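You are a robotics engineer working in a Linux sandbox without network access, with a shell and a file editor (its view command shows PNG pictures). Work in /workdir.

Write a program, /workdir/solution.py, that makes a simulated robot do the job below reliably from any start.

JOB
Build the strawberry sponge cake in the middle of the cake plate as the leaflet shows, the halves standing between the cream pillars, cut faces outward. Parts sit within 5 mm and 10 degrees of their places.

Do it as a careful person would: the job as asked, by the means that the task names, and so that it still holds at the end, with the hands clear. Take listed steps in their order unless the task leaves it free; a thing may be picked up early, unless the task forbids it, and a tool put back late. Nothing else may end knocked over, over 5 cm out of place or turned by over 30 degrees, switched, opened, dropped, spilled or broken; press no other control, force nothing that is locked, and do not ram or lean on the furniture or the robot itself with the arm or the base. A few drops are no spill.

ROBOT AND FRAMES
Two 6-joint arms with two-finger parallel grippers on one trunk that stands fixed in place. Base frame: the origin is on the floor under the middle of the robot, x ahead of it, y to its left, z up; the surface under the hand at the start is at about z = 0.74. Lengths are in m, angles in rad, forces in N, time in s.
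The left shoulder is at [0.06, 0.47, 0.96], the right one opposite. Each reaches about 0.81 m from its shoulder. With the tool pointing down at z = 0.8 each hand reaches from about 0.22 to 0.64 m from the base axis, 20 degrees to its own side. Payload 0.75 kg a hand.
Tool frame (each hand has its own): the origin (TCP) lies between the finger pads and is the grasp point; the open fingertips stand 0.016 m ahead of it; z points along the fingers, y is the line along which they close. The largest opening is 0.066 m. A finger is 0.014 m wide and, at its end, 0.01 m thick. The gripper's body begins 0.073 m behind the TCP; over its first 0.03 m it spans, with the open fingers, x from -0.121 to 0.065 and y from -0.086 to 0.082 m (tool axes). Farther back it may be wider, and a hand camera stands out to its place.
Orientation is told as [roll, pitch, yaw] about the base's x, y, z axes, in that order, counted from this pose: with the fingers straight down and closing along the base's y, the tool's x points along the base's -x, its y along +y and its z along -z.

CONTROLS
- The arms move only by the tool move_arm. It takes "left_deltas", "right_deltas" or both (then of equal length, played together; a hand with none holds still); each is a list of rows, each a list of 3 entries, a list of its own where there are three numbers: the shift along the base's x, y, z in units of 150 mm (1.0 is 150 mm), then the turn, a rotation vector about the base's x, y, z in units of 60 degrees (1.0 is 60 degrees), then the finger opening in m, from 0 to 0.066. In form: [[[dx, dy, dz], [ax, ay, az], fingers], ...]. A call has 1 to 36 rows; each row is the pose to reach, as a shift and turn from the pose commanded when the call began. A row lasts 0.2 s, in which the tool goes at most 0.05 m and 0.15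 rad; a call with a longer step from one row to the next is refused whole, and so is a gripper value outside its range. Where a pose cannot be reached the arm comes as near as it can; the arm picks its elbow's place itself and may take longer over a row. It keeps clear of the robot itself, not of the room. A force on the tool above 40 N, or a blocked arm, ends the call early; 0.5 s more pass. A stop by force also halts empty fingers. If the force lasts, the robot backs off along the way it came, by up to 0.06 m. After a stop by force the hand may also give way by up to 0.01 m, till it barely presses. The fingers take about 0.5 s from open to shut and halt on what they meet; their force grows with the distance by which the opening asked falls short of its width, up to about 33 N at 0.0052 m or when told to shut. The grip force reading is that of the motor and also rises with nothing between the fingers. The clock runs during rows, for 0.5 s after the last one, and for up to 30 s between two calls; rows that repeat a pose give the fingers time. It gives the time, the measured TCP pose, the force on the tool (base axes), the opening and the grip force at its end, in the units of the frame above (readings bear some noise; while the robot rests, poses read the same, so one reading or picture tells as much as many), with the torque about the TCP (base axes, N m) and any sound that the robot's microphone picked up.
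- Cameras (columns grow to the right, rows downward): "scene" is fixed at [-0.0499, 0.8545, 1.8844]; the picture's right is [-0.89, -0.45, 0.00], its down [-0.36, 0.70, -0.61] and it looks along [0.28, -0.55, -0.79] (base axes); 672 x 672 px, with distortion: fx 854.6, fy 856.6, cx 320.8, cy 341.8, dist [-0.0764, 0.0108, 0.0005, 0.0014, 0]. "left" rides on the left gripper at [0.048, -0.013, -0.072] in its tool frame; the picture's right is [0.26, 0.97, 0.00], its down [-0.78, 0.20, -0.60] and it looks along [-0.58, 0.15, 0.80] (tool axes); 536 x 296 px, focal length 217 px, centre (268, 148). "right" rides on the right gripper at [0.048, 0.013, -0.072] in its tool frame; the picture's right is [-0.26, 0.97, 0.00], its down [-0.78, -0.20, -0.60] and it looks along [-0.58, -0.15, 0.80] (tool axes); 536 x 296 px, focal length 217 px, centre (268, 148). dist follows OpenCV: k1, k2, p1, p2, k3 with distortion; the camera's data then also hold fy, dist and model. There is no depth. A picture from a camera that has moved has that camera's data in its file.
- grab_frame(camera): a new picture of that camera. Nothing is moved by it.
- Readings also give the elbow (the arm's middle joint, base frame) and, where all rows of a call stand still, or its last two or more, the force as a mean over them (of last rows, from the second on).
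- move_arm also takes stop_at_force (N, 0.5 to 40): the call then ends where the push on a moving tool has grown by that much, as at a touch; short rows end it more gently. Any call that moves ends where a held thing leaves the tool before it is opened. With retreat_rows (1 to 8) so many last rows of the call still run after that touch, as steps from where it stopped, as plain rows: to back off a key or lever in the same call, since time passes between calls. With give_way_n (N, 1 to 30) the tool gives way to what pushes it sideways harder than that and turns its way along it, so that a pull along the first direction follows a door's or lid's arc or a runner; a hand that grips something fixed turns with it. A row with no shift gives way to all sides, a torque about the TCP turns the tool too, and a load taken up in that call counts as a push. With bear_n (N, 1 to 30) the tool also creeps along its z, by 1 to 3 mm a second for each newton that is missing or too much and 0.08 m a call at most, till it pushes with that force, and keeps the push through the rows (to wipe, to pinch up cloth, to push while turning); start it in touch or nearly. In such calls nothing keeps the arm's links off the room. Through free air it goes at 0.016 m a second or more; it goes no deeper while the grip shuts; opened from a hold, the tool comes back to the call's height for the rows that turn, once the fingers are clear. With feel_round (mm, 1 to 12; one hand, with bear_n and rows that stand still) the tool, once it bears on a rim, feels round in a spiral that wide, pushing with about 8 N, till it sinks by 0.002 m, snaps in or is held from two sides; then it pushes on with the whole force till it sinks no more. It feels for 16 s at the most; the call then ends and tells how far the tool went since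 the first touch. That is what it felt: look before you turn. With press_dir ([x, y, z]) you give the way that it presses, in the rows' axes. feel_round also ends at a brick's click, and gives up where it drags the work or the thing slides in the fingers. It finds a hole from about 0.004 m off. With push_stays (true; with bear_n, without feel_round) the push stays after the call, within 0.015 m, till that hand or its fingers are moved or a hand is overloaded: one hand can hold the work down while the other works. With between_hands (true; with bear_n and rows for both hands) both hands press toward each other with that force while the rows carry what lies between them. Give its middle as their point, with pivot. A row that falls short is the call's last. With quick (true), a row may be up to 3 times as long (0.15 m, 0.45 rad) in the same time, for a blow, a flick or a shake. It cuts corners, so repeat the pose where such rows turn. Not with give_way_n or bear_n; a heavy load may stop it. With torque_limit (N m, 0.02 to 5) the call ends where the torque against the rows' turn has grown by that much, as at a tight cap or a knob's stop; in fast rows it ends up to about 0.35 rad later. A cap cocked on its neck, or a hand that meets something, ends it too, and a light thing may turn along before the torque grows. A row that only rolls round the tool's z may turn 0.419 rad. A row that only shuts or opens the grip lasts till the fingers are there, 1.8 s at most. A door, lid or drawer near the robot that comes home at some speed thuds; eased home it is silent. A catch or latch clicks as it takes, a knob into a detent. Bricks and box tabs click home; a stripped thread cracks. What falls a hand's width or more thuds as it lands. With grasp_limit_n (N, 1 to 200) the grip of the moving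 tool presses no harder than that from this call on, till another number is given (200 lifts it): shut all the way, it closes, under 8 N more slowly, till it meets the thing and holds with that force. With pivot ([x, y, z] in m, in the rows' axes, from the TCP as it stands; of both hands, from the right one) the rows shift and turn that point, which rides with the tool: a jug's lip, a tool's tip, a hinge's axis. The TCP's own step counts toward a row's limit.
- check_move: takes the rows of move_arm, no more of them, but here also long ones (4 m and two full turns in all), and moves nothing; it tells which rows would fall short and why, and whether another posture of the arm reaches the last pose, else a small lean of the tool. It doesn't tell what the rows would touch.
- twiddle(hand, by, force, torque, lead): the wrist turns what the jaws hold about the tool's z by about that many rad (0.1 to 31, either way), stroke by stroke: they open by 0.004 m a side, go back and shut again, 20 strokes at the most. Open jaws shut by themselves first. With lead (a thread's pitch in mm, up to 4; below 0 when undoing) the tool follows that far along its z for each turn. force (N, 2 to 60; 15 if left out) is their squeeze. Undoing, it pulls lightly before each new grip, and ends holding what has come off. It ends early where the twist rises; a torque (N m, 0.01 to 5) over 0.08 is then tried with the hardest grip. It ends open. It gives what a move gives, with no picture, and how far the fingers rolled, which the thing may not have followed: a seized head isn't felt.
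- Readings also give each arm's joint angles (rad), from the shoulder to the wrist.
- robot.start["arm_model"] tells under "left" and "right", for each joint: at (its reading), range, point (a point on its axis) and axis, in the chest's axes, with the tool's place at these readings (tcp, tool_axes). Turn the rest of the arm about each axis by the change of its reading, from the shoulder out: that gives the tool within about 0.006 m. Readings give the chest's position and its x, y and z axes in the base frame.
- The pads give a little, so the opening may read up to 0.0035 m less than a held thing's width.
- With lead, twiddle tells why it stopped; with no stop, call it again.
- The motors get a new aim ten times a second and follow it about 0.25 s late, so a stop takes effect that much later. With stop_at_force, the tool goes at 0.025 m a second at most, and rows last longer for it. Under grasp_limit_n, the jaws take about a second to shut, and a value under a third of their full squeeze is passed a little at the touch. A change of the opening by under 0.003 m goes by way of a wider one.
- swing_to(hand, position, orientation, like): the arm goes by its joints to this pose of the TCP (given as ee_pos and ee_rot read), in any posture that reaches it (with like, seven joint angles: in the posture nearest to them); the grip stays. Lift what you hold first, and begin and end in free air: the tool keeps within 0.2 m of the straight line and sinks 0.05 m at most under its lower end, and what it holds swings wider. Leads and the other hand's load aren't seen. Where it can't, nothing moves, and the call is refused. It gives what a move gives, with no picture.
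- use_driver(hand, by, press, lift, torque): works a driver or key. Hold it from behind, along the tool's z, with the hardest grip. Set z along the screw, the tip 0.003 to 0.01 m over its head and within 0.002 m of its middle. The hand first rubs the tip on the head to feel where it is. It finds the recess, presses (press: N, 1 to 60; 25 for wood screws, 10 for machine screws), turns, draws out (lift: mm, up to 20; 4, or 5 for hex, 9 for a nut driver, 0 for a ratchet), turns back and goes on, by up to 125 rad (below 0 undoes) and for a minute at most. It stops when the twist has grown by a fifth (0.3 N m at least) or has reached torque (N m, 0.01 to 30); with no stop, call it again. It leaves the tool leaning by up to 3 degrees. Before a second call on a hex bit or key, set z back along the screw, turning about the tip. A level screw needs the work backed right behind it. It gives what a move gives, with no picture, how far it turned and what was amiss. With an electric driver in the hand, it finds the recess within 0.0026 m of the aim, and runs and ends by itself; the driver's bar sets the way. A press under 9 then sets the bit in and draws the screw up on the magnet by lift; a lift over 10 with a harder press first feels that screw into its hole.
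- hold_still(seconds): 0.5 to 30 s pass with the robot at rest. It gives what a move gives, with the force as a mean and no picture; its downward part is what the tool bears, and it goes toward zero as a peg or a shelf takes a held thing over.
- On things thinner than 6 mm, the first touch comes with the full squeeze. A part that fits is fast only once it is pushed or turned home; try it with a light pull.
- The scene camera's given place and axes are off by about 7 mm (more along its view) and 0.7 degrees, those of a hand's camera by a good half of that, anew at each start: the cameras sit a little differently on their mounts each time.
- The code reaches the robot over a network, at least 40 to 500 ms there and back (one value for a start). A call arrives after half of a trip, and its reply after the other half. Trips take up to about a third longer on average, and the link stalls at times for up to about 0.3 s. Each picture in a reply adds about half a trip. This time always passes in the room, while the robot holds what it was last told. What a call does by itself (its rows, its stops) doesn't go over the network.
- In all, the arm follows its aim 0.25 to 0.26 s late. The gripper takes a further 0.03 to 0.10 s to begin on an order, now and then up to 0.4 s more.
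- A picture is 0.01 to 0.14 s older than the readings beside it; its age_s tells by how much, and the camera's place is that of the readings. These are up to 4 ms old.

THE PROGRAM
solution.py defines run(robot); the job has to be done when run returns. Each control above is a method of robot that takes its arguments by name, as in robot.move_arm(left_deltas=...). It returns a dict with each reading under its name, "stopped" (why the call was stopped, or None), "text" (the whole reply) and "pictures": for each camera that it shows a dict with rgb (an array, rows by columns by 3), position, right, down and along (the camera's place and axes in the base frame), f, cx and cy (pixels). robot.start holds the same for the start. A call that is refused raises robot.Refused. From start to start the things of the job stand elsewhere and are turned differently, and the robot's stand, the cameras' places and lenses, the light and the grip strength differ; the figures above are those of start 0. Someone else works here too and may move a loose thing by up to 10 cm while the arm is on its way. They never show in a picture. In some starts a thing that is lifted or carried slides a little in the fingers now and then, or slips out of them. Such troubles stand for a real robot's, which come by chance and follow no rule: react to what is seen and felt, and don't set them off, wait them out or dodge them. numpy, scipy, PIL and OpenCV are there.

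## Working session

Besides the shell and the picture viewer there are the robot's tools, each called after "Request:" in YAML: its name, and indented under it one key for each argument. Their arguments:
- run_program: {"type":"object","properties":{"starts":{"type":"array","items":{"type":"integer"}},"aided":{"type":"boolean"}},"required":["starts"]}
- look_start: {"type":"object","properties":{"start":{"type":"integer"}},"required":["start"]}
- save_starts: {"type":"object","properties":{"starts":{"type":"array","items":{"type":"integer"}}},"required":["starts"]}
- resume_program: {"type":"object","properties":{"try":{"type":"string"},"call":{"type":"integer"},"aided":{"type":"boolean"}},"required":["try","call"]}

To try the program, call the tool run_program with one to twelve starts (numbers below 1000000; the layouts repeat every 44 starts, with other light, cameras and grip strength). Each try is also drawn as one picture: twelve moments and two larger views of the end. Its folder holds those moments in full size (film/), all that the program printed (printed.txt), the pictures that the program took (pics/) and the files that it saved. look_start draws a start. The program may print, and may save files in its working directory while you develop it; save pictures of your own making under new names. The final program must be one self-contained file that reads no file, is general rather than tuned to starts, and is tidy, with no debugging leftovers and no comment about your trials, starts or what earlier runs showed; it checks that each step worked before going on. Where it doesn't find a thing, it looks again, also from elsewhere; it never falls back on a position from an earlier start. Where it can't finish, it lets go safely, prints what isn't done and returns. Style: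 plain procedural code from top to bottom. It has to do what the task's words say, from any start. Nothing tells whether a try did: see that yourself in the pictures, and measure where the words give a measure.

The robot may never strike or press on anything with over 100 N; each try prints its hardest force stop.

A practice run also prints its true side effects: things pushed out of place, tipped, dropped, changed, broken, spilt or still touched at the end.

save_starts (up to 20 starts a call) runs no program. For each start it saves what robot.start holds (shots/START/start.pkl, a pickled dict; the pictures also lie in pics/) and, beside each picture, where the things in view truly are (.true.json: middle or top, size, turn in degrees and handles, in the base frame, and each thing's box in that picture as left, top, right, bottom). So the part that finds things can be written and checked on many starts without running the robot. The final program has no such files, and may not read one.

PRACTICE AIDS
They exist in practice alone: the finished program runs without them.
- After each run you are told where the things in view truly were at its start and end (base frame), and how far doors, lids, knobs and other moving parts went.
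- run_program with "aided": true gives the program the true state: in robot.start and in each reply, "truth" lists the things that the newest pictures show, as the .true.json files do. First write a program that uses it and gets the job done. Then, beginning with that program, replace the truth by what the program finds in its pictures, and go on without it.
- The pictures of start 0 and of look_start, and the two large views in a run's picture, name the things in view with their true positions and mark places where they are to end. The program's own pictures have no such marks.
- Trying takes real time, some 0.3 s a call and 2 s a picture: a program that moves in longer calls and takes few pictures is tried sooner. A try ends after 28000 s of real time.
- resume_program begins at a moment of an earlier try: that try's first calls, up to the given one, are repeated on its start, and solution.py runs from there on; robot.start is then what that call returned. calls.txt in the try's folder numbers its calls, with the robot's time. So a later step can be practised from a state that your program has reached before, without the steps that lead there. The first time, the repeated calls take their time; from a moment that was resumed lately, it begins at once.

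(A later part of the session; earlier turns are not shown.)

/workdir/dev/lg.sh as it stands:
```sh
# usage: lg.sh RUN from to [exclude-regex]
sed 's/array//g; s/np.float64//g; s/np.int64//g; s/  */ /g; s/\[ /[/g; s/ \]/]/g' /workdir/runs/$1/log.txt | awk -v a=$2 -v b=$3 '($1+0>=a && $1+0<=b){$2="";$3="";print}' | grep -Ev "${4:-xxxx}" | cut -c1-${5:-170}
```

```bash
cd /workdir; grep -E "MARK|DEAD" runs/028_start246/log.txt | awk '{print $1,$4,$5}' | tr '\n' ';'; echo; t=$(grep "MARK berry" runs/028_start246/log.txt | head -1 | awk '{print int($1)}'); sh dev/lg.sh 028_start246 $t 3100 "counts|band|toppled|other|unturned|confirm" 150 | sed 's/^\([0-9]*\)\.[0-9] */\1 /' | head -170
```

```text
109.4 MARK pillared;243.3 MARK half;773.6 MARK pillared;861.7 MARK nested;938.3 MARK berry;3007.8 DEAD END;3010.9 MARK berry;3010.9 DEAD END;3010.9 MARK berry;3010.9 DEAD END;
938 sight right [('pla', ([-0.3, -0.2]), (-0.0)), ('pil', ([0.3, -2.]), (-120.5)), ('nes', ([-0.2, -0.2]), (-0.4))]
938 review nested sponge right False False
938 in place [('nested sponge', ['0.22'])]
938 MARK berry call 560
938 plan berry right 3.4 [485.1 -411.2 744.] [646.6 -22.9 844.] None
946 examine right berry 0.65 [0.2 -0.9 0.] tilt 0
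946 plan berry right 3.4 [485.3 -412.1 744.] [646.6 -22.9 844.] None
958 LOST the berry has moved
958 plan berry right 3.4 [485.3 -412. 744.] [646.6 -22.9 844.] None
966 examine right berry 0.00 [-0.6 6.7 0.] tilt 0
966 LOST a berry is not where it was
1029 sight left [('pla', ([-0.2, 0.2]), (-0.0)), ('pil', ([0.1, -0.7]), (-120.5)), ('nes', ([0.4, -1.]), (-0.4))]
1029 stock [0, 0, 0, 0]
1029 plan berry right 3.4 [534. -424. 744.] [646.7 -23.3 844.] None
1047 sight right [('pla', ([0.3, 0.]), (-0.0)), ('pil', ([-0.4, -0.]), (-120.5)), ('nes', ([-0.3, 1.2]), (-0.4))]
1047 plan berry right 3.4 [534. -424. 744.] [646.7 -22.7 844.] None
1055 examine right berry 0.63 [-0.2 0.2 0.] tilt 0
1055 plan berry right 3.4 [533.8 -423.8 744.] [646.7 -22.7 844.] None
1068 grasp right berry miss [1.2 -0.4 0.3] tilt 52 h 24 [-1.2 1.5 0.4] [0. 0.9 -1.1]
1083 put miss [0.1 0.8 -1.] gap 26.4 26.4 tilt 52 [0.3 0.6 1.1] [-1.2 -0.5 -1.8] [-0.9 0.3 0.6]
1089 examine right berry 0.49 [0.8 -0. 0.] tilt 0
1089 OFFSET 0.16
1089 plan berry right 3.7 [485.9 -344.9 744.] [619. 26. 844.] None
1099 examine right berry 0.70 [-0.5 -0.4 0.] tilt 0
1099 plan berry right 3.7 [485.4 -345.3 744.] [619. 26. 844.] None
1111 grasp right berry miss [-2.1 1.4 -0.6] tilt 52 h 24 [0. -0.1 -1.2] [0.5 0.2 0.2]
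1126 put miss [0.9 -1.4 -1.9] gap 26.6 26.6 tilt 52 [-0.9 1.1 1.] [0.9 -0.7 2.6] [0.7 -1.2 -1.9]
1132 examine right berry 0.60 [-0.1 2.9 0.] tilt 0
1132 OFFSET 0.58
1132 plan berry left 2.1 [618.9 28.9 844.] [534.7 -21.9 844.] None
1145 sight left [('pla', ([0. , -0.3]), (-0.0)), ('pil', ([0.9, -0.6]), (-120.5)), ('nes', ([0.9, -1.4]), (-0.7))]
1145 plan berry right 2.0 [486.8 -278.6 744.] [618.5 -72. 844.] None
1160 sight right [('pla', ([0.1, 0.1]), (-0.0)), ('pil', ([-0.7, 0.7]), (-120.5)), ('nes', ([-1.2, 1.2]), (-0.5))]
1160 plan berry left 2.1 [618.7 28.7 844.] [534.6 -22.1 844.] None
1173 sight left [('pla', ([-0.2, -0.]), (-0.0)), ('pil', ([0.5, -0.7]), (-120.5)), ('nes', ([0.9, -1.5]), (-0.5))]
1173 plan berry right 2.0 [486.8 -278.6 744.] [618.5 -72. 844.] None
1186 sight right [('pla', ([0.3, 0.2]), (-0.0)), ('pil', ([0.3, -0.8]), (-120.5)), ('nes', ([-0.5, 1.4]), (-0.6))]
1186 plan berry left 2.2 [619.1 28.6 844.] [534.8 -21.9 844.] None
1201 sight left [('pla', ([-0.2, -0.2]), (-0.0)), ('pil', ([0.6, -0.4]), (-120.5)), ('nes', ([0.8, -1.1]), (-0.7))]
1201 plan berry right 2.0 [486.8 -278.6 744.] [618.5 -71.9 844.] None
1216 sight right [('pla', ([0.2, 0.1]), (-0.0)), ('pil', ([0.3, -0.9]), (-120.5)), ('nes', ([-0.7, 1.1]), (-0.6))]
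1216 plan berry left 2.2 [619.2 28.6 844.] [534.9 -21.9 844.] None
1230 sight left [('pla', ([-0.5, 0.]), (-0.0)), ('pil', ([1.2, 0.3]), (-120.5)), ('nes', ([0.4, -1.]), (-0.6))]
1230 plan berry right 2.0 [486.8 -278.6 744.] [618.3 -71.7 844.] None
1243 sight right [('pla', ([0.3, -0.1]), (-0.0)), ('pil', ([0.5, -1.2]), (-120.5)), ('nes', ([-0.6, 0.9]), (-0.6))]
1243 plan berry left 2.2 [619.1 28.5 844.] [534.7 -21.9 844.] None
1257 sight left [('pla', ([-0.1, -0.]), (-0.0)), ('pil', ([0.9, -0.2]), (-120.5)), ('nes', ([0.8, -0.9]), (-0.7))]
1257 plan berry right 2.0 [486.8 -278.6 744.] [618.5 -71.9 844.] None
1271 sight right [('pla', ([0.1, 0.1]), (-0.0)), ('pil', ([0.2, -0.7]), (-120.5)), ('nes', ([-0.7, 0.8]), (-0.8))]
1271 plan berry left 2.2 [619.2 28.3 844.] [534.8 -21.8 844.] None
1286 sight left [('pla', ([-0. , -0.2]), (-0.0)), ('pil', ([0.8, -0.6]), (-120.5)), ('nes', ([1.1, -1.1]), (-0.6))]
1286 plan berry right 2.0 [486.8 -278.6 744.] [618.7 -72. 844.] None
1301 sight right [('pla', ([0. , 0.1]), (-0.0)), ('pil', ([-0.1, -0.6]), (-120.5)), ('nes', ([-1.2, 1.2]), (-0.7))]
1301 plan berry left 2.2 [619. 28.4 844.] [534.7 -21.9 844.] None
1316 sight left [('pla', ([-0.3, 0.1]), (-0.0)), ('pil', ([1.2, 0.2]), (-120.5)), ('nes', ([0.7, -0.8]), (-0.6))]
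1316 plan berry right 2.0 [486.8 -278.6 744.] [618.4 -71.7 844.] None
1329 sight right [('pla', ([0.3, -0.]), (-0.0)), ('pil', ([0.5, -1.]), (-120.5)), ('nes', ([-0.6, 0.7]), (-0.6))]
1329 plan berry left 2.2 [619.1 28.4 844.] [534.7 -22. 844.] None
1343 sight left [('pla', ([-0.6, 0.1]), (-0.0)), ('pil', ([1.3, 0.4]), (-120.5)), ('nes', ([0.4, -0.6]), (-0.5))]
1343 plan berry right 2.0 [486.8 -278.6 744.] [618.2 -71.6 844.] None
1356 sight right [('pla', ([0.5, 0.1]), (-0.0)), ('pil', ([-0.5, 0.5]), (-120.5)), ('nes', ([-0.6, 0.8]), (-0.5))]
1356 plan berry left 2.2 [618.7 28.7 844.] [534.6 -21.9 844.] None
1370 sight left [('pla', ([-0.1, -0.3]), (-0.0)), ('pil', ([0.7, -0.8]), (-120.5)), ('nes', ([0.9, -1.3]), (-0.4))]
1370 plan berry right 2.0 [486.8 -278.6 744.] [618.7 -71.8 844.] None
1383 sight right [('pla', ([0.1, 0.2]), (-0.0)), ('pil', ([-0.6, -0.2]), (-120.5)), ('nes', ([-0.8, 1.1]), (-0.6))]
1383 plan berry left 2.2 [618.9 28.4 844.] [534.7 -21.9 844.] None
1396 sight left [('pla', ([-0.1, -0.2]), (-0.0)), ('pil', ([0.8, -0.2]), (-120.5)), ('nes', ([0.9, -0.9]), (-0.7))]
1396 plan berry right 2.0 [486.8 -278.6 744.] [618.5 -71.9 844.] None
1411 sight right [('pla', ([0.1, 0.2]), (-0.0)), ('pil', ([-0.8, 0.2]), (-120.5)), ('nes', ([-1. , 1.1]), (-0.5))]
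1411 plan berry left 2.2 [618.7 28.6 844.] [534.6 -21.9 844.] None
1424 sight left [('pla', ([0.2, -0.3]), (-0.0)), ('pil', ([0.9, -0.6]), (-120.5)), ('nes', ([1.4, -1.2]), (-0.6))]
1424 plan berry right 2.0 [486.8 -278.6 744.] [618.8 -72. 844.] None
1439 sight right [('pla', ([-0.2, 0.2]), (-0.0)), ('pil', ([0.4, -0.4]), (-120.5)), ('nes', ([-1.1, 1.1]), (-0.7))]
1439 plan berry left 2.2 [619.2 28.4 844.] [534.7 -21.8 844.] None
1453 sight left [('pla', ([-0.1, 0.]), (-0.0)), ('pil', ([0.7, -0.3]), (-120.5)), ('nes', ([0.8, -0.9]), (-0.7))]
1453 plan berry right 2.0 [486.8 -278.6 744.] [618.5 -71.8 844.] None
1468 sight right [('pla', ([0.2, 0.]), (-0.0)), ('pil', ([0.7, 0.1]), (-120.5)), ('nes', ([-0.7, 0.8]), (-0.7))]
1468 plan berry left 2.2 [619.3 28.3 844.] [534.8 -21.8 844.] None
1481 sight left [('pla', ([-0.3, -0.]), (-0.0)), ('pil', ([1.1, 0.2]), (-120.5)), ('nes', ([0.3, -0.6]), (-0.6))]
1481 plan berry right 2.0 [486.8 -278.6 744.] [618.3 -71.6 844.] None
1495 sight right [('pla', ([0.4, -0.1]), (-0.0)), ('pil', ([1. , -1.5]), (-120.5)), ('nes', ([-0.3, 0.6]), (-0.7))]
1495 plan berry left 2.2 [619.2 28.4 844.] [534.8 -21.9 844.] None
1509 sight left [('pla', ([-0.1, 0.]), (-0.0)), ('pil', ([0.8, -0.5]), (-120.5)), ('nes', ([0.8, -1.2]), (-0.3))]
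1509 plan berry right 2.0 [486.8 -278.6 744.] [618.9 -71.8 844.] None
1523 sight right [('pla', ([0.1, -0.1]), (-0.0)), ('pil', ([-0.7, 0.]), (-120.5)), ('nes', ([-1.1, 1.2]), (-0.5))]
1523 plan berry left 2.2 [618.8 28.4 844.] [534.6 -22.1 844.] None
1536 sight left [('pla', ([-0.1, -0.1]), (-0.0)), ('pil', ([0.8, -0.4]), (-120.5)), ('nes', ([1.1, -1.1]), (-0.7))]
1536 plan berry right 2.0 [486.8 -278.6 744.] [618.5 -72.1 844.] None
1551 sight right [('pla', ([0.1, 0.3]), (-0.0)), ('pil', ([-0.7, 0.4]), (-120.5)), ('nes', ([-1. , 1.3]), (-0.6))]
1551 plan berry left 2.2 [618.9 28.6 844.] [534.6 -21.8 844.] None
1564 sight left [('pla', ([-0. , -0.3]), (-0.0)), ('pil', ([0.6, -0.9]), (-120.5)), ('nes', ([0.8, -1.4]), (-0.3))]
1564 plan berry right 2.0 [486.8 -278.6 744.] [618.7 -71.9 844.] None
1578 sight right [('pla', ([0. , 0.1]), (-0.0)), ('pil', ([-0.8, -0.2]), (-120.5)), ('nes', ([-0.9, 1.2]), (-0.6))]
1578 plan berry left 2.2 [618.7 28.4 844.] [534.5 -22. 844.] None
1592 sight left [('pla', ([0.1, -0.1]), (-0.0)), ('pil', ([0.9, -0.2]), (-120.5)), ('nes', ([1.2, -1.]), (-0.7))]
1592 plan berry right 2.0 [486.8 -278.6 744.] [618.6 -71.9 844.] None
1606 sight right [('pla', ([-0., 0.]), (-0.0)), ('pil', ([-0. , -0.6]), (-120.5)), ('nes', ([-1. , 1.1]), (-0.5))]
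1606 plan berry left 2.2 [618.9 28.6 844.] [534.7 -22. 844.] None
1620 sight left [('pla', ([0.1, -0.1]), (-0.0)), ('pil', ([0.9, -0.3]), (-120.5)), ('nes', ([1. , -1.2]), (-0.6))]
1620 plan berry right 2.0 [486.8 -278.6 744.] [618.6 -72. 844.] None
1635 sight right [('pla', ([-0., 0.]), (-0.0)), ('pil', ([-0. , -0.8]), (-120.5)), ('nes', ([-0.9, 1.]), (-0.6))]
1635 plan berry left 2.2 [619.1 28.4 844.] [534.7 -22.1 844.] None
1649 sight left [('pla', ([-0.1, -0.]), (-0.0)), ('pil', ([0.9, -0.1]), (-120.5)), ('nes', ([0.9, -1.]), (-0.7))]
1649 plan berry right 2.0 [486.8 -278.6 744.] [618.6 -72. 844.] None
1664 sight right [('pla', ([0.2, 0.2]), (-0.0)), ('pil', ([0.5, -1.3]), (-120.5)), ('nes', ([-0.9, 1.1]), (-0.7))]
1664 plan berry left 2.2 [619.2 28.5 844.] [534.8 -21.9 844.] None
1678 sight left [('pla', ([-0.1, -0.1]), (-0.0)), ('pil', ([0.7, -0.4]), (-120.5)), ('nes', ([0.9, -0.9]), (-0.7))]
1678 plan berry right 2.0 [486.8 -278.6 744.] [618.6 -71.8 844.] None
1692 sight right [('pla', ([-0., 0.]), (-0.0)), ('pil', ([-1.1, 0.9]), (-120.5)), ('nes', ([-1., 1.]), (-0.6))]
1692 plan berry left 2.2 [619. 28.6 844.] [534.7 -21.9 844.] None
1705 sight left [('pla', ([-0.2, -0.]), (-0.0)), ('pil', ([-0. , -0.5]), (-120.5)), ('nes', ([0.1, -0.8]), (-0.7))]
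1705 plan berry right 2.0 [486.8 -278.6 744.] [618. -71.8 844.] None
1719 sight right [('pla', ([0.1, -0.1]), (-0.0)), ('pil', ([0.4, -1.5]), (-120.5)), ('nes', ([-0.1, 0.5]), (-0.8))]
1719 plan berry left 2.2 [619.1 28.2 844.] [534.6 -22. 844.] None
1734 sight left [('pla', ([-0.2, 0.2]), (-0.0)), ('pil', ([1. , 0.2]), (-120.5)), ('nes', ([0.5, -0.5]), (-0.7))]
1734 plan berry right 2.0 [486.8 -278.6 744.] [618.2 -71.7 844.] None
1747 sight right [('pla', ([0.2, -0.2]), (-0.0)), ('pil', ([0.2, -0.9]), (-120.5)), ('nes', ([-0.6, 0.6]), (-0.5))]
1747 plan berry left 2.2 [618.8 28.4 844.] [534.6 -22.1 844.] None
1762 sight left [('pla', ([-0., 0.]), (-0.0)), ('pil', ([0.8, -0.3]), (-120.5)), ('nes', ([1.1, -0.9]), (-0.6))]
1762 plan berry right 2.0 [486.8 -278.6 744.] [618.6 -71.9 844.] None
1777 sight right [('pla', ([0. , 0.1]), (-0.0)), ('pil', ([0.6, -0.1]), (-120.5)), ('nes', ([-1. , 0.8]), (-0.7))]
1777 plan berry left 2.2 [619.2 28.2 844.] [534.7 -21.9 844.] None
1790 sight left [('pla', ([-0.4, -0.1]), (0.0)), ('pil', ([-0.5, -0.7]), (-120.5)), ('nes', ([-0.3, -0.6]), (-0.8))]
1790 plan berry right 2.0 [486.8 -278.6 744.] [617.7 -71.9 844.] None
1803 sight right [('pla', ([0.5, 0.1]), (-0.0)), ('pil', ([-0.2, 0.3]), (-120.5)), ('nes', ([0.2, 0.8]), (-0.6))]
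1803 plan berry left 2.2 [618.9 28.5 844.] [534.7 -22. 844.] None
1817 sight left [('pla', ([-0.3, 0.]), (-0.0)), ('pil', ([1. , 0.1]), (-120.5)), ('nes', ([0.6, -0.7]), (-0.6))]
1817 plan berry right 2.0 [486.8 -278.6 744.] [618.3 -71.7 844.] None
1831 sight right [('pla', ([0.3, 0.]), (-0.0)), ('pil', ([-0.5, 0.1]), (-120.5)), ('nes', ([-0.6, 0.7]), (-0.5))]
1831 plan berry left 2.2 [618.9 28.6 844.] [534.7 -22. 844.] None
1844 sight left [('pla', ([-0.1, -0.1]), (-0.0)), ('pil', ([0.8, -0.2]), (-120.5)), ('nes', ([1. , -0.9]), (-0.6))]
1844 plan berry right 2.0 [486.8 -278.6 744.] [618.6 -71.8 844.] None
1859 sight right [('pla', ([0. , 0.1]), (-0.0)), ('pil', ([-0. , -0.5]), (-120.5)), ('nes', ([-0.8, 1.]), (-0.5))]
1859 plan berry left 2.2 [619. 28.7 844.] [534.7 -21.9 844.] None
1873 sight left [('pla', ([-0.2, -0.2]), (-0.0)), ('pil', ([0.6, -0.6]), (-120.5)), ('nes', ([0.8, -1.2]), (-0.7))]
1873 plan berry right 2.0 [486.8 -278.6 744.] [618.5 -71.9 844.] None
1888 sight right [('pla', ([0.1, 0.1]), (-0.0)), ('pil', ([0.3, -0.7]), (-120.5)), ('nes', ([-0.9, 1.1]), (-0.7))]
1888 plan berry left 2.2 [619. 28.5 844.] [534.6 -21.9 844.] None
1903 sight left [('pla', ([-0.1, -0.1]), (-0.0)), ('pil', ([0.8, -0.2]), (-120.5)), ('nes', ([0.9, -1.]), (-0.6))]
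1903 plan berry right 2.0 [486.8 -278.6 744.] [618.5 -71.9 844.] None
1917 sight right [('pla', ([0.2, 0.1]), (-0.0)), ('pil', ([-0.8, 0.3]), (-120.5)), ('nes', ([-1.1, 1.]), (-0.5))]
1917 plan berry left 2.2 [618.8 28.6 844.] [534.6 -22. 844.] None
1931 sight left [('pla', ([-0.3, 0.]), (0.0)), ('pil', ([1. , 0.1]), (-120.5)), ('nes', ([0.7, -0.8]), (-0.6))]
1931 plan berry right 2.0 [486.8 -278.6 744.] [618.3 -71.7 844.] None
1944 sight right [('pla', ([0.3, -0.1]), (0.0)), ('pil', ([-0.5, 0.3]), (-120.5)), ('nes', ([-0.6, 0.7]), (-0.6))]
1944 plan berry left 2.2 [618.9 28.5 844.] [534.6 -22. 844.] None
1958 sight left [('pla', ([-0.3, 0.2]), (0.0)), ('pil', ([1. , 0.3]), (-120.5)), ('nes', ([0.6, -0.5]), (-0.6))]
1958 plan berry right 2.0 [486.8 -278.6 744.] [618.3 -71.5 844.] None
1972 sight right [('pla', ([0.4, -0.2]), (0.0)), ('pil', ([0.6, -1.2]), (-120.5)), ('nes', ([-0.2, 0.4]), (-0.7))]
1972 plan berry left 2.2 [619.4 28.3 844.] [534.9 -21.9 844.] None
1986 sight left [('pla', ([-0., 0.]), (0.0)), ('pil', ([0.9, -0.2]), (-120.5)), ('nes', ([0.9, -0.9]), (-0.7))]
1986 plan berry right 2.0 [486.8 -278.6 744.] [618.7 -72. 844.] None
2001 sight right [('pla', ([-0.2, 0.1]), (0.0)), ('pil', ([0.3, 0.2]), (-120.5)), ('nes', ([-1.2, 0.9]), (-0.7))]
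2001 plan berry left 2.2 [619.1 28.3 844.] [534.6 -21.9 844.] None
2014 sight left [('pla', ([0. , -0.1]), (0.0)), ('pil', ([0.8, -0.5]), (-120.5)), ('nes', ([0.8, -1.]), (-0.7))]
2014 plan berry right 2.0 [486.8 -278.6 744.] [618.5 -72. 844.] None
2028 sight right [('pla', ([0.1, 0.1]), (0.0)), ('pil', ([0.6, -1.6]), (-120.5)), ('nes', ([-0.9, 1.2]), (-0.7))]
2028 plan berry left 2.2 [619. 28.4 844.] [534.6 -21.9 844.] None
2043 sight left [('pla', ([-0.1, 0.1]), (0.0)), ('pil', ([1.2, 0.1]), (-120.5)), ('nes', ([0.6, -0.5]), (-0.6))]
2043 plan berry right 2.0 [486.8 -278.6 744.] [618.3 -71.5 844.] None
2056 sight right [('pla', ([0.2, -0.2]), (0.0)), ('pil', ([0.8, -0.2]), (-120.5)), ('nes', ([-0.4, 0.4]), (-0.7))]
2056 plan berry left 2.2 [619.2 28.3 844.] [534.7 -21.9 844.] None
2070 sight left [('pla', ([-0. , 0.1]), (0.0)), ('pil', ([1.4, 0.1]), (-120.5)), ('nes', ([0.6, -0.6]), (-0.5))]
2070 plan berry right 2.0 [486.8 -278.6 744.] [618.6 -71.6 844.] None
2083 sight right [('pla', ([-0. , -0.1]), (0.0)), ('pil', ([1.1, -0.9]), (-120.5)), ('nes', ([-0.7, 0.5]), (-0.8))]
2083 plan berry left 2.2 [619.2 28.3 844.] [534.6 -21.9 844.] None
2096 sight left [('pla', ([0.1, -0.]), (0.0)), ('pil', ([0.9, -0.5]), (-120.5)), ('nes', ([0.8, -0.9]), (-0.4))]
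2096 plan berry right 2.0 [486.8 -278.6 744.] [618.8 -71.7 844.] None
2109 sight right [('pla', ([0.1, -0.1]), (0.0)), ('pil', ([-0.6, -0.3]), (-120.5)), ('nes', ([-0.9, 0.8]), (-0.6))]
2109 plan berry left 2.2 [618.9 28.3 844.] [534.6 -22.1 844.] None
```

```bash
cd /workdir; wc -l src/*; cat src/80_job*
```

```text
  191 src/10_head.py
  118 src/15_kinds.py
   74 src/20_room.py
  121 src/30_motion.py
  224 src/40_camera.py
  156 src/50_parts.py
   88 src/55_look.py
  265 src/57_find.py
  196 src/60_plan.py
  205 src/70_carry.py
  271 src/80_job.py
   68 src/90_run.py
 1977 total


# ---------------------------------------------------------------- the steps of the leaflet

def axis_of(layer):
    """The foot of the cake's axis in a sponge: halfway between its own middle and the plate's, if these nearly agree."""
    shift = (the("plate").p - layer.p) * (1, 1, 0)
    return layer.p + shift / 2 * (length(shift) < 0.006)


def places(kind):
    """Where the parts of a kind belong, going by the layer under them; the nested sponge waits till the halves are checked."""
    angles = np.arange(6) * SIXTH
    if kind == "pillared sponge":
        return [new_thing(kind, the("plate").p + 0.01 * UP)]
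    lower_layer = the("pillared sponge")
    if kind == "half":
        foot = axis_of(lower_layer) if all(on_cake(half) for half in known("half")) else lower_layer.p
        return [new_thing(kind, foot + R @ (0.07, 0, 0.03), R) for R in lower_layer.R @ turn(2, angles + SIXTH / 2)]
    if kind == "nested sponge" and not all(half.seen_by for half in known("half")):
        right_pedestal = min(known("pedestal"), key=lambda pedestal: pedestal.p[1])
        return [new_thing(kind, np.r_[right_pedestal.p[:2], PEDESTAL], lower_layer.R)]
    if kind == "nested sponge":
        return [new_thing(kind, np.r_[axis_of(lower_layer)[:2], PLATE_TOP + 0.064], lower_layer.R)]
    upper_layer = the("nested sponge")
    if kind == "berry":
        return [new_thing(kind, axis_of(upper_layer) + R @ (0.056, 0, 0.03)) for R in upper_layer.R @ turn(2, angles)]
    return [new_thing(kind, upper_layer.p + {"pick": -0.023, "rose": 0.0295}[kind] * UP)]


def offset(thing, goal):
    """How far a part is from a place, as a share of the 5 mm and 10 degrees allowed; a hole centres a stem by itself."""
    shift = centre(thing) - centre(goal)
    tilt = np.arccos(min(1, thing.R[2, 2]))
    spins = KINDS[thing.kind].spins
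    yaw = abs(wrap(bearing(thing.R[:, 0]) - bearing(goal.R[:, 0]), 2 * np.pi / spins)) * (spins <= 6)
    sideways = 0.015 if KINDS[thing.kind].sunk else 0.005
    return max(length(shift[:2]) / sideways, abs(shift[2]) / 0.008, max(tilt, yaw) / np.radians(10))


def sort_out(kind):
    """The parts of a kind that are not yet in place, and the places that are still open."""
    loose, goals = [], places(kind)
    for thing in known(kind):
        goal = min(goals, key=lambda goal: offset(thing, goal))
        if offset(thing, goal) < thing.slack:
            goals = [other for other in goals if other is not goal]
        else:
            loose.append(thing)
    return loose, goals


def apart(p, things):
    return min(length(p - thing.p) for thing in things)


def work_site():
    """Where on the plate the pillared sponge stands while it gets its halves: nearer a shoulder if the plate is far off."""
    site = places("pillared sponge")[0]
    ways = [(SHOULDER[hand] - site.p) * (1, 1, 0) for hand in HANDS]
    way = ways[int(length(ways[0]) > max(0.7, length(ways[1]) + 0.05))]
    if length(way) > 0.645:
        site.p = site.p + unit(way) * min(0.05, length(way) - 0.625)
    return site


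def turning_hop(goals, handy):
    """A hop that turns the pillared sponge on the spot, to bring open places to where they are handy."""
    sponge, end = the("pillared sponge"), work_site()
    end.R = turn(2, SIXTH * np.round(bearing(sponge.R[:, 0]) / SIXTH))
    costs = grip_costs(sponge.kind, sponge.p, sponge.R, sponge)
    tool_p, tool_R = tool_poses(sponge.kind, sponge.p[None], sponge.R[None])
    rolls = np.array([inverse(hand, tool_p[0], tool_R[0])[..., 5] for hand in HANDS])
    options = []
    for sixths in (-2, -1, 1, 2):
        turned = [sponge.p + turn(2, sixths * SIXTH) @ (goal.p - sponge.p) for goal in goals]
        gaps = np.array([apart(p, handy) for p in turned])
        both = costs + np.roll(grip_costs(sponge.kind, end.p, end.R, sponge), -sixths, 2)
        both[np.abs(rolls - np.roll(rolls, -sixths, 2)) > 2.8] = np.inf
        both[[HANDS.index(hand) for hand in HANDS if world.arm[hand].parked]] += 1
        gain = 3 * (gaps < 0.02).sum() - 40 * gaps.min()
        options.append((both.min() - gain, sixths, np.unravel_index(both.argmin(), both.shape)))
    cost, sixths, (hand, hold, spin) = min(options)
    return Record(thing=sponge, hand=HANDS[hand], hold=hold, end=end, goal=end, cost=cost, turns=(spin, (spin + sixths) % 6),
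                  grip=None)


def handy_places():
    """The places between the pillars that a hand gets at with ease."""
    everywhere, others = places("half"), world.things
    world.things = [thing for thing in others if thing.kind != "half"]
    costs = [(grip_costs("half", spot.p, spot.R, None).min((1, 2)) + (0, 1.5)).min() for spot in everywhere]
    world.things = others
    return [spot for spot, cost in zip(everywhere, costs) if cost <= max(1.7, min(costs) + 0.8)]


def next_hop(loose, goals):
    """What to carry next for these parts to fill these places; a part that has toppled on the cake comes first."""
    for thing in loose:
        if on_cake(thing) and toppled(thing):
            hop = eased(plan([thing], goals), [thing], goals)
            if np.isfinite(hop.cost):
                return hop
    if loose[0].kind == "half":
        if length(the("pillared sponge").p - work_site().p) > 0.012:
            return plan(known("pillared sponge"), [work_site()])
        handy = handy_places()
        if all(apart(goal.p, handy) > 0.02 for goal in goals):
            return turning_hop(goals, handy)
        goals = [goal for goal in goals if apart(goal.p, handy) < 0.02]
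    astray = [thing for thing in loose if on_cake(thing) and apart(thing.p, goals) < 0.04]
    if loose[0].kind == "berry" and not astray:
        goals = [max(goals, key=lambda goal: from_shoulder(goal.p))]
    pool = astray or [thing for thing in loose if not on_cake(thing)] or loose
    hop = plan([thing for thing in pool if not toppled(thing)] or pool[:1], goals)
    return eased(hop, loose, goals) if hop.cost > 4 * HOP_COST and hop.thing.kind in SMALL else hop


def nearer_hand(thing):
    return min(HANDS, key=lambda hand: length(thing.p - SHOULDER[hand]) + 0.12 * world.arm[hand].parked)


def work(hop, candidates):
    """Does the next thing that the hop needs: a look at the cake, a look at the part, or the hop itself.

    A part that misses its place may have nudged the cake, so both are then measured anew.
    """
    if np.isinf(hop.cost):
        unseen = [thing for thing in candidates if thing.seen_by is None]
        if not unseen:
            raise Unfinished("the %s cannot be gripped and brought to its place" % candidates[0].kind)
        return measure(min(HANDS, key=lambda hand: length(unseen[0].p - SHOULDER[hand])), unseen[0])
    log("plan", hop.thing.kind, hop.hand, "%.1f" % hop.cost, hop.thing.p * 1e3, hop.end.p * 1e3, hop.turns)
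    DEV.tag = hop.thing.kind
    if length((hop.end.p - the("plate").p)[:2]) < 0.125 and layers()[-1].seen_by != hop.hand:
        sight(hop.hand, layers())
    elif hop.thing.seen_by != hop.hand:
        measure(hop.hand, hop.thing)
    else:
        final = hop.end is hop.goal and not hop.turns
        hop.thing.slack = min(0.9, hop.thing.slack + 0.08 * final)
        hop.thing.fetches += hop.goal is None
        carry(hop)
        DEV.tag = "after " + hop.thing.kind
        measure(hop.hand, hop.thing)
        log("OFFSET %.2f" % min(offset(hop.thing, goal) for goal in places(hop.thing.kind)))
        if final and hop.thing.kind in SMALL and offset(hop.thing, hop.goal) > hop.thing.slack:
            layers()[-1].seen_by = hop.thing.seen_by = None
        if final and hop.thing.kind == "pick":
            layers()[-1].seen_by = None


def stuck_in():
    """The pick and the rose, as far as they stand in the cake."""
    return [thing for thing in known("pick") + known("rose") if upright(thing) and on_cake(thing)]


def way_back():
    """The shift that takes the top of the cake on to its axis."""
    return (axis_of(the("pillared sponge")) - layers()[-1].p) * (1, 1, 0)


def dragged():
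    """Whether sticking in the pick or the rose has dragged the cake too far from the plate's middle."""
    return len(stuck_in()) > 0 and length(way_back()) > min(0.0045, 0.0028 + 0.0003 * world.tugs)


def tug():
    """Draws a dragged cake back by what is stuck in it; from far off a little past its axis, as the lower sponge trails."""
    world.tugs += 1
    if world.tugs > 12:
        raise Unfinished("the cake does not stay in the middle of the plate")
    handle = stuck_in()[-1]
    costs = grip_costs(handle.kind, handle.p, handle.R, handle)
    side, hold, _ = np.unravel_index(costs.argmin(), costs.shape)
    hand = HANDS[side]
    DEV.tag = "tug"
    sight(hand, layers())
    if np.isinf(costs.min()) or not dragged():
        return
    measure(hand, handle)
    aim = axis_of(the("pillared sponge")) + unit(way_back()) * (PLAY + np.clip(length(way_back()) - 0.005, 0, 0.0012))
    end = new_thing(handle.kind, handle.p + (aim - centre(handle)) * (1, 1, 0), handle.R)
    log("TUG", handle.kind, hand, "%.1f" % costs.min(), way_back() * 1e3, (end.p - handle.p) * 1e3)
    hop = Record(thing=handle, hand=hand, hold=hold, end=end, turns=None)
    choose_spins(hop)
    pick_up(hop, 0.0)
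    lower(hand, *gripped(hop.end, hop.grip), np.zeros(4))
    log("tugged", *DEV.stages[-3:], (gripped(hop.end, hop.grip)[0] - tool(hand)[0]) * 1e3)
    let_go(hop, HOVER)
    leave(handle, handle.p, handle.R)
    DEV.tag = "after tug"
    sight(hand, layers())
    measure(hand, handle)


def recover(setback):
    """Frees the hands after a setback, so that the step can begin anew."""
    log("LOST", setback)
    world.setbacks += 1
    if world.setbacks > 25:
        raise Unfinished(setback)
    empty_hands()


def build(kind):
    """Brings all parts of a kind to their places, measuring each before and after it is carried."""
    DEV.mark(kind)
    world.step = kind
    for _ in range(30 + 25 * KINDS[kind].count):
        if world.reply["clock"] > PATIENCE:
            raise Unfinished("there have been too many setbacks")
        try:
            for sponge in sponges():
                if sponge.fallen and not sponge.seen_by:
                    sight(nearer_hand(sponge), [sponge])
            search_table(kind)
            loose, goals = sort_out(kind)
            if dragged():
                tug()
            elif goals:
                work(next_hop(loose, goals), loose)
            else:
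                return
        except Lost as setback:
            recover(setback)
    raise Unfinished("the %s does not stay in place" % kind)


def fetch_rose():
    """Brings the rose nearer if it lies far off, where the cake would come to hide it."""
    for _ in range(8):
        try:
            search_table("rose")
            rose = the("rose")
            if from_shoulder(centre(rose)) < 0.63:
                return
            hop = fetch(rose)
            if rose.seen_by and (np.isinf(hop.cost) or from_shoulder(centre(hop.end)) > from_shoulder(centre(rose)) - 0.02):
                return
            work(hop, [rose])
        except Lost as setback:
            recover(setback)


def review(kinds, leeway):
    """Looks at the cake afresh, and closely at each part that may have moved since; tells whether all are in place."""
    hand, parts = nearer_hand(layers()[-1]), [thing for thing in world.things if thing.kind in kinds]
    try:
        views = sight(hand, layers())
        for thing in sorted(parts, key=lambda thing: bearing(thing.p - the("plate").p)):
            thing.slack = max(thing.slack, leeway if thing.kind in SMALL else leeway - 0.2)
            shifted = thing.kind in ("half", "berry") and length(thing.p - thing.seen_at) > 0.002
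            log("review", thing.kind, thing.seen_by, shifted, thing.kind == "berry" and not shows(views, thing))
            if thing.seen_by is None or shifted or thing.kind == "berry" and not shows(views, thing):
                measure(hand, thing)
    except Lost as setback:
        recover(setback)
        return False
    log("in place", [(kind, ["%.2f" % min(offset(thing, goal) for goal in places(kind)) for thing in known(kind)]) for kind in set(kinds)])
    return not dragged() and not any(sort_out(kind)[1] for kind in kinds)


def complete(kinds):
    """Builds a stage of the cake, over again if one of its steps has upset another."""
    for leeway in (0.7, 0.8, 0.85, 0.9, 0.95, 1.0):
        for kind in kinds:
            build(kind)
        if review(kinds, leeway):
            return
    raise Unfinished("the %s does not stay in place" % " or ".join(sorted(set(kinds))))
```

```bash
cd /workdir; cat src/60_plan*; cat src/90_run*
```

```text
# ---------------------------------------------------------------- planning

def tool_poses(kind, p, R):
    """The tool's pose for each pose of the part, each hold and each spin."""
    shape = KINDS[kind]
    spun = (R[:, None] @ turn(2, np.arange(shape.spins) * 2 * np.pi / shape.spins))[:, None]
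    shift, axes = np.array([hold.p for hold in shape.holds]), np.array([hold.R for hold in shape.holds])
    return p[:, None, None] + (spun @ shift[:, None, :, None])[..., 0], spun @ axes[:, None]


def effort(hand, p, R):
    """How awkward these tool poses are; infinite where the arm cannot take them."""
    cost = np.full(p.shape[:-1], np.inf)
    good = (np.abs(R[..., 2, 1]) < 0.6) & (R[..., 2, 2] < -0.25) & (extension(hand, p, R) < REACH)
    good[good] = reachable(hand, p[good], R[good]) & reachable(hand, p[good] + HOVER * UP, R[good])
    p, R = p[good], R[good]
    _, _, _, roll, pitch, spin = inverse(hand, p, R).T
    tilt = np.arccos(-R[:, 2, 2].clip(-1, 1))
    cost[good] = (tilt ** 2 + 25 * np.maximum(0, tilt - 1.05) ** 2 + 10 * R[:, 2, 1] ** 2 + 0.04 * spin ** 2 + 0.1 * roll ** 2
                  + 3 * np.maximum(0, 0.45 - pitch) + (np.maximum(0, extension(hand, p, R) - 0.56) / 0.03) ** 2)
    return cost


def tightness(room):
    """What it costs to grip with so little room round the hand."""
    return np.where(room > -0.007, 0.005 / np.clip(room, 0.001, 0.01) - 0.5 + 5000 * np.maximum(0, 0.001 - room), np.inf)


def pose_costs(hand, p, R, grip, obstacles):
    """The effort of gripping at these tool poses, with the room round the hand and earlier mishaps counted in."""
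    cost = effort(hand, p, R)
    good = np.isfinite(cost)
    cost[good] += tightness(grip_room(hand, p[good], R[good], grip, obstacles))
    for spot, axes in world.blocked:
        cost += 8 * ((length(p - spot) < 0.02) & ((R * axes).sum((-1, -2)) > 2.8))
    return cost


def grip_costs(kind, p, R, without):
    """The cost of each hand, hold and spin for a part at one pose; a stem must also be brought over its hole."""
    shape = KINDS[kind]
    tool_p, tool_R = (poses[0] for poses in tool_poses(kind, p[None], R[None]))
    widths = np.array([hold.width for hold in shape.holds])
    costs = np.zeros((len(HANDS),) + tool_p.shape[:2])
    for hand, first in product(HANDS, np.unique(widths, return_index=True)[1]):
        alike = widths == widths[first]
        costs[HANDS.index(hand), alike] = pose_costs(hand, tool_p[alike], tool_R[alike], shape.holds[first], posts(without))
    if shape.sunk and R[2, 2] > 0.98:
        costs = np.maximum(costs, [effort(hand, tool_p + shape.sunk * UP, tool_R) for hand in HANDS])
    if "sponge" in kind:
        own_p, own_R = (poses[0, :, 0] for poses in tool_poses(kind, UP[None], np.eye(3)[None]))
        all_but_hub = np.delete(posts_of(new_thing(kind, UP)), 1, 0)
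        costs += tightness(grip_room("left", own_p, own_R, shape.holds[0], all_but_hub))[:, None]
    return costs + np.array([hold.cost for hold in shape.holds])[:, None]


def free_spots(thing, about=None):
    """Points on the table and the trays with room for a small part, the roomiest first, and the tops of bare pedestals.

    The part may be turned anyhow about its middle, or about another of its points.
    """
    sides = sorted(tray.p[1] for tray in world.trays)
    low = np.array([world.front + 0.02, sides[0] - TRAY_HALF[1], 0])
    high = np.array([world.back - 0.015, sides[1] + TRAY_HALF[1], 0])
    grid = ground_grid((low + high) / 2, (high - low)[:2] / 2, 0.01).reshape(-1, 3)
    room = np.minimum(grid - low, high - grid)[:, :2].min(-1)
    grid[:, 2] = floor_under(grid)
    for tray in world.trays:
        room = np.minimum(room, np.abs(over_rim(tray, grid)) + 0.005)
    for x, y, radius, _ in posts(thing):
        room = np.minimum(room, length(grid[:, :2] - (x, y)) - radius)
    room -= length(hull(thing.kind) - (middle(thing.kind) if about is None else about)).max() + 0.003
    spots = []
    while room.max() > 0:
        spots.append(grid[room.argmax()])
        room[length(grid - spots[-1]) < 0.045] = 0
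    for pedestal in known("pedestal") if not KINDS[thing.kind].sunk else ():
        bare = all(length((sponge.p - pedestal.p)[:2]) > 0.09 for sponge in sponges())
        if bare and vacant(pedestal.p + 0.045 * UP, thing.kind):
            spots.append(np.r_[pedestal.p[:2], PEDESTAL])
    return np.reshape(spots, (-1, 3))


def resting_places(thing):
    """Poses in which a small part can be put down for a new grip; from a slight lean it drops on to its foot."""
    kind, tilts = thing.kind, [np.eye(3)]
    halfway = (hull(kind).min(0) + hull(kind).max(0)) / 2
    spots = free_spots(thing, halfway)
    if KINDS[kind].sunk:
        tilts = turn(1, KINDS[kind].lies)
    elif toppled(thing):
        tilts = [turn(1, -0.19 * np.sign(thing.R[2, 0])), thing.R]
    yaws = np.arange(1 if kind == "berry" and len(tilts) == 1 else 12) * np.pi / 6
    R = np.vstack([turn(2, yaws) @ tilt for tilt in tilts])
    feet = -R @ halfway - (R[:, 2] @ (hull(kind) - halfway).T).min(-1)[:, None] * UP
    return (spots[:, None] + feet).reshape(-1, 3), np.tile(R, (len(spots), 1, 1))


def near_places(sponge, goal):
    """Free places beside a sponge's own where it stands firm, so that one hand can pass it to the other."""
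    reaches = (0.012, 0.022, 0.04, 0.058, 0.08) if sponge.kind == "pillared sponge" else (0.012, 0.022)
    spots = goal.p + np.vstack([reach * outward(np.arange(12) * np.pi / 6) for reach in reaches])
    for x, y, radius, top in posts(sponge):
        if top > goal.p[2] and length(goal.p[:2] - (x, y)) > 0.1:
            spots = spots[length(spots[:, :2] - (x, y)) > radius + 0.085]
    return spots, np.tile(goal.R, (len(spots), 1, 1))


def cost_to_go(spots, goal):
    """What is left to pay from each resting place, and with the part in hand by each hold."""
    in_hand = goal
    for _ in range(3):
        resting = (spots + in_hand).min(1) + HOP_COST
        in_hand = np.minimum(goal, (spots + resting[:, None]).min(0, initial=np.inf))
    return resting, in_hand


def dithering(thing):
    """What it costs each hand to take over a part that has been looked at again and again."""
    return np.array([[2 * max(0, thing.looks - 2) ** 2 * (thing.seen_by not in (hand, None))] for hand in HANDS])


def plan(things, goals):
    """The next hop toward filling the goals: the part, the hand, the hold, and where it is put down."""
    kind = things[0].kind
    sources = np.array([(grip_costs(kind, thing.p, thing.R, thing).min(-1) + dithering(thing)).ravel() for thing in things])
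    ends = [grip_costs(kind, goal.p, goal.R, min(things, key=lambda t: length(t.p - goal.p))).min(-1).ravel() for goal in goals]
    ends = np.where(np.less(ends, 5 * HOP_COST), ends, np.inf)
    p, R = resting_places(things[0]) if kind in SMALL else near_places(things[0], goals[0])
    tool_p, tool_R = tool_poses(kind, p, R)
    spots = np.hstack([effort(hand, tool_p, tool_R).min(-1) + [hold.cost for hold in KINDS[kind].holds] for hand in HANDS])
    overhang = 50 * np.maximum(0, length(p - goals[0].p) - 0.022)[:, None] * (kind not in SMALL)
    checked = set()
    while True:
        ways = [cost_to_go(spots + overhang, end) for end in ends]
        totals = np.array([(sources + in_hand).min(1) for _, in_hand in ways])
        pairs = zip(*linear_sum_assignment(np.minimum(totals, 100)))
        g, t = min(pairs, key=lambda pair: totals[pair])
        if np.isinf(totals[g, t]):
            return Record(thing=things[t], cost=np.inf)
        resting, in_hand = ways[g]
        option = (sources[t] + in_hand).argmin()
        hand, hold = divmod(option, len(KINDS[kind].holds))
        hop = Record(thing=things[t], hand=HANDS[hand], hold=hold, goal=goals[g], cost=totals[g, t], turns=None, grip=None)
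        if ends[g][option] <= in_hand[option]:
            hop.end = goals[g]
            return hop
        spot = (spots[:, option] + resting).argmin()
        if spot in checked:
            hop.end = new_thing(kind, p[spot], R[spot])
            return hop
        checked.add(spot)
        spots[spot] = grip_costs(kind, p[spot], R[spot], things[t]).min(-1).ravel()


def fetch(thing):
    """A hop that brings a small part nearer, held anyhow, for when no proper hold gets at it."""
    headings, tilts = np.radians(np.meshgrid(np.arange(0, 360, 10), STEEP[STEEP >= 0]))
    R, here = attitude(headings, tilts), centre(thing)
    width = 2 * length((KINDS[thing.kind].bodies[0][1] - middle(thing.kind))[:, :2]).max() - 0.008
    grip, spots, options = Record(width=width, opening=min(WIDEST, width + 0.016), play=0.8 * width), free_spots(thing), []
    remote = 20 * np.maximum(0, from_shoulder(spots) - 0.55)
    for hand, pinch in product(HANDS, PINCH + width * np.array([0, 0.2])):
        taking = (pose_costs(hand, here - pinch * R[..., 2], R, grip, posts(thing))
                  + 3 * (R[..., 1] @ thing.R[:, 2]) ** 2 + 3 * (pinch > PINCH))
        for k in np.argsort(remote + 9 * (length((spots - SHOULDER[hand])[:, :2]) > 0.66), kind="stable")[:6]:
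            there = spots[k] + (here[2] - floor_under(here)) * UP
            leaving = pose_costs(hand, there - pinch * R[..., 2], R, grip, posts(thing)) + remote[k]
            swing = wrap(headings[:, None] - headings[..., None])
            costs = taking[..., None] + leaving[:, None] + 0.3 * np.abs(swing)
            best = np.unravel_index(costs.argmin(), costs.shape)
            options.append((costs[best], hand, pinch, R[best[:2]], there, turn(2, swing[best])))
    if not options:
        return Record(thing=thing, cost=np.inf)
    cost, hand, pinch, R, there, swing = min(options, key=lambda option: option[0])
    grip.p, grip.R = middle(thing.kind) - pinch * thing.R.T @ R[:, 2], thing.R.T @ R
    end = new_thing(thing.kind, there + swing @ (thing.p - here), swing @ thing.R)
    return Record(thing=thing, hand=hand, grip=grip, end=end, goal=None, turns=None,
                  cost=cost + (2 + 2 * thing.fetches) * HOP_COST)


def eased(hop, loose, goals):
    """A costly hop, or a fetch in its stead if that makes the rest easier; with no way at all, any part may be fetched."""
    thing, rough = hop.thing, fetch(hop.thing)
    if np.isfinite(rough.cost):
        here, (thing.p, thing.R) = (thing.p, thing.R), (rough.end.p, rough.end.R)
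        rest = plan([thing], goals).cost
        thing.p, thing.R = here
        if rough.cost + rest < hop.cost:
            return rough
    if np.isfinite(hop.cost):
        return hop
    others = [fetch(other) for other in loose if other.fetches < 3 and (toppled(other) or not on_cake(other))]
    return min([hop] + others, key=lambda option: option.cost)


def wake(robot):
    """Sets up what is known before the first look."""
    world.robot, world.reply, world.arm, world.step = robot, robot.start, {}, STEPS[0]
    world.setbacks, world.tugs = 0, 0
    world.things, world.trays, world.blocked, world.back, world.front = [], [], [], 0.56, 0.0
    for hand in HANDS:
        (p, R), picture = read_pose(hand), robot.start["pictures"][hand]
        world.arm[hand] = Record(errors=NO_ERRORS, mount=(R.T @ (picture["position"] - p), R.T @ picture_axes(picture)),
                                 opening=WIDEST, hop=None, load=np.zeros((0, 3)), moving=np.zeros(6), parked=False)
        renew_command(hand)


def first_look():
    """Surveys the work place, from other angles if something is not found."""
    for attempt in range(4):
        with suppress(Lost):
            take_stock(survey(0.25 * attempt * (-1) ** attempt))
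            log("stock", [missing(k) for k in SMALL], world.front, world.back, [(t.kind[:3], (t.p * 1e3).round()) for t in world.things[:3] + known("rose")])
            return
    raise Unfinished("the plate and the sponges cannot be found")


def clear_hands():
    """Puts down whatever is held and parks both arms."""
    with suppress(Lost, world.robot.Refused):
        empty_hands()
        use(None)


def doubt_all():
    """Forgets where the loose parts are, so that they are looked for anew."""
    clear_hands()
    world.setbacks, world.blocked = 0, []
    for kind in SMALL:
        for thing in sort_out(kind)[0]:
            forget(thing)
    for thing in known("plate") + sponges():
        thing.seen_by = None


def build_cake():
    """Goes through the steps of the leaflet; after a dead end it looks at everything afresh and goes on."""
    for tries_left in (2, 1, 0):
        try:
            while len(layers()) < 3:
                complete(["pillared sponge", "half", "pillared sponge"])
                complete(["nested sponge"])
            complete(["berry"])
            return complete(["pick", "rose", "berry"])
        except (Unfinished, world.robot.Refused) as reason:
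            log("DEAD END", reason)
            if not tries_left:
                raise
            doubt_all()


def run(robot):
    wake(robot)
    try:
        first_look()
        fetch_rose()
        build_cake()
    except (Unfinished, robot.Refused) as reason:
        print("Not done: %s. Reason: %s." % (", ".join(STEPS[STEPS.index(world.step):]), reason))
    finally:
        clear_hands()
```

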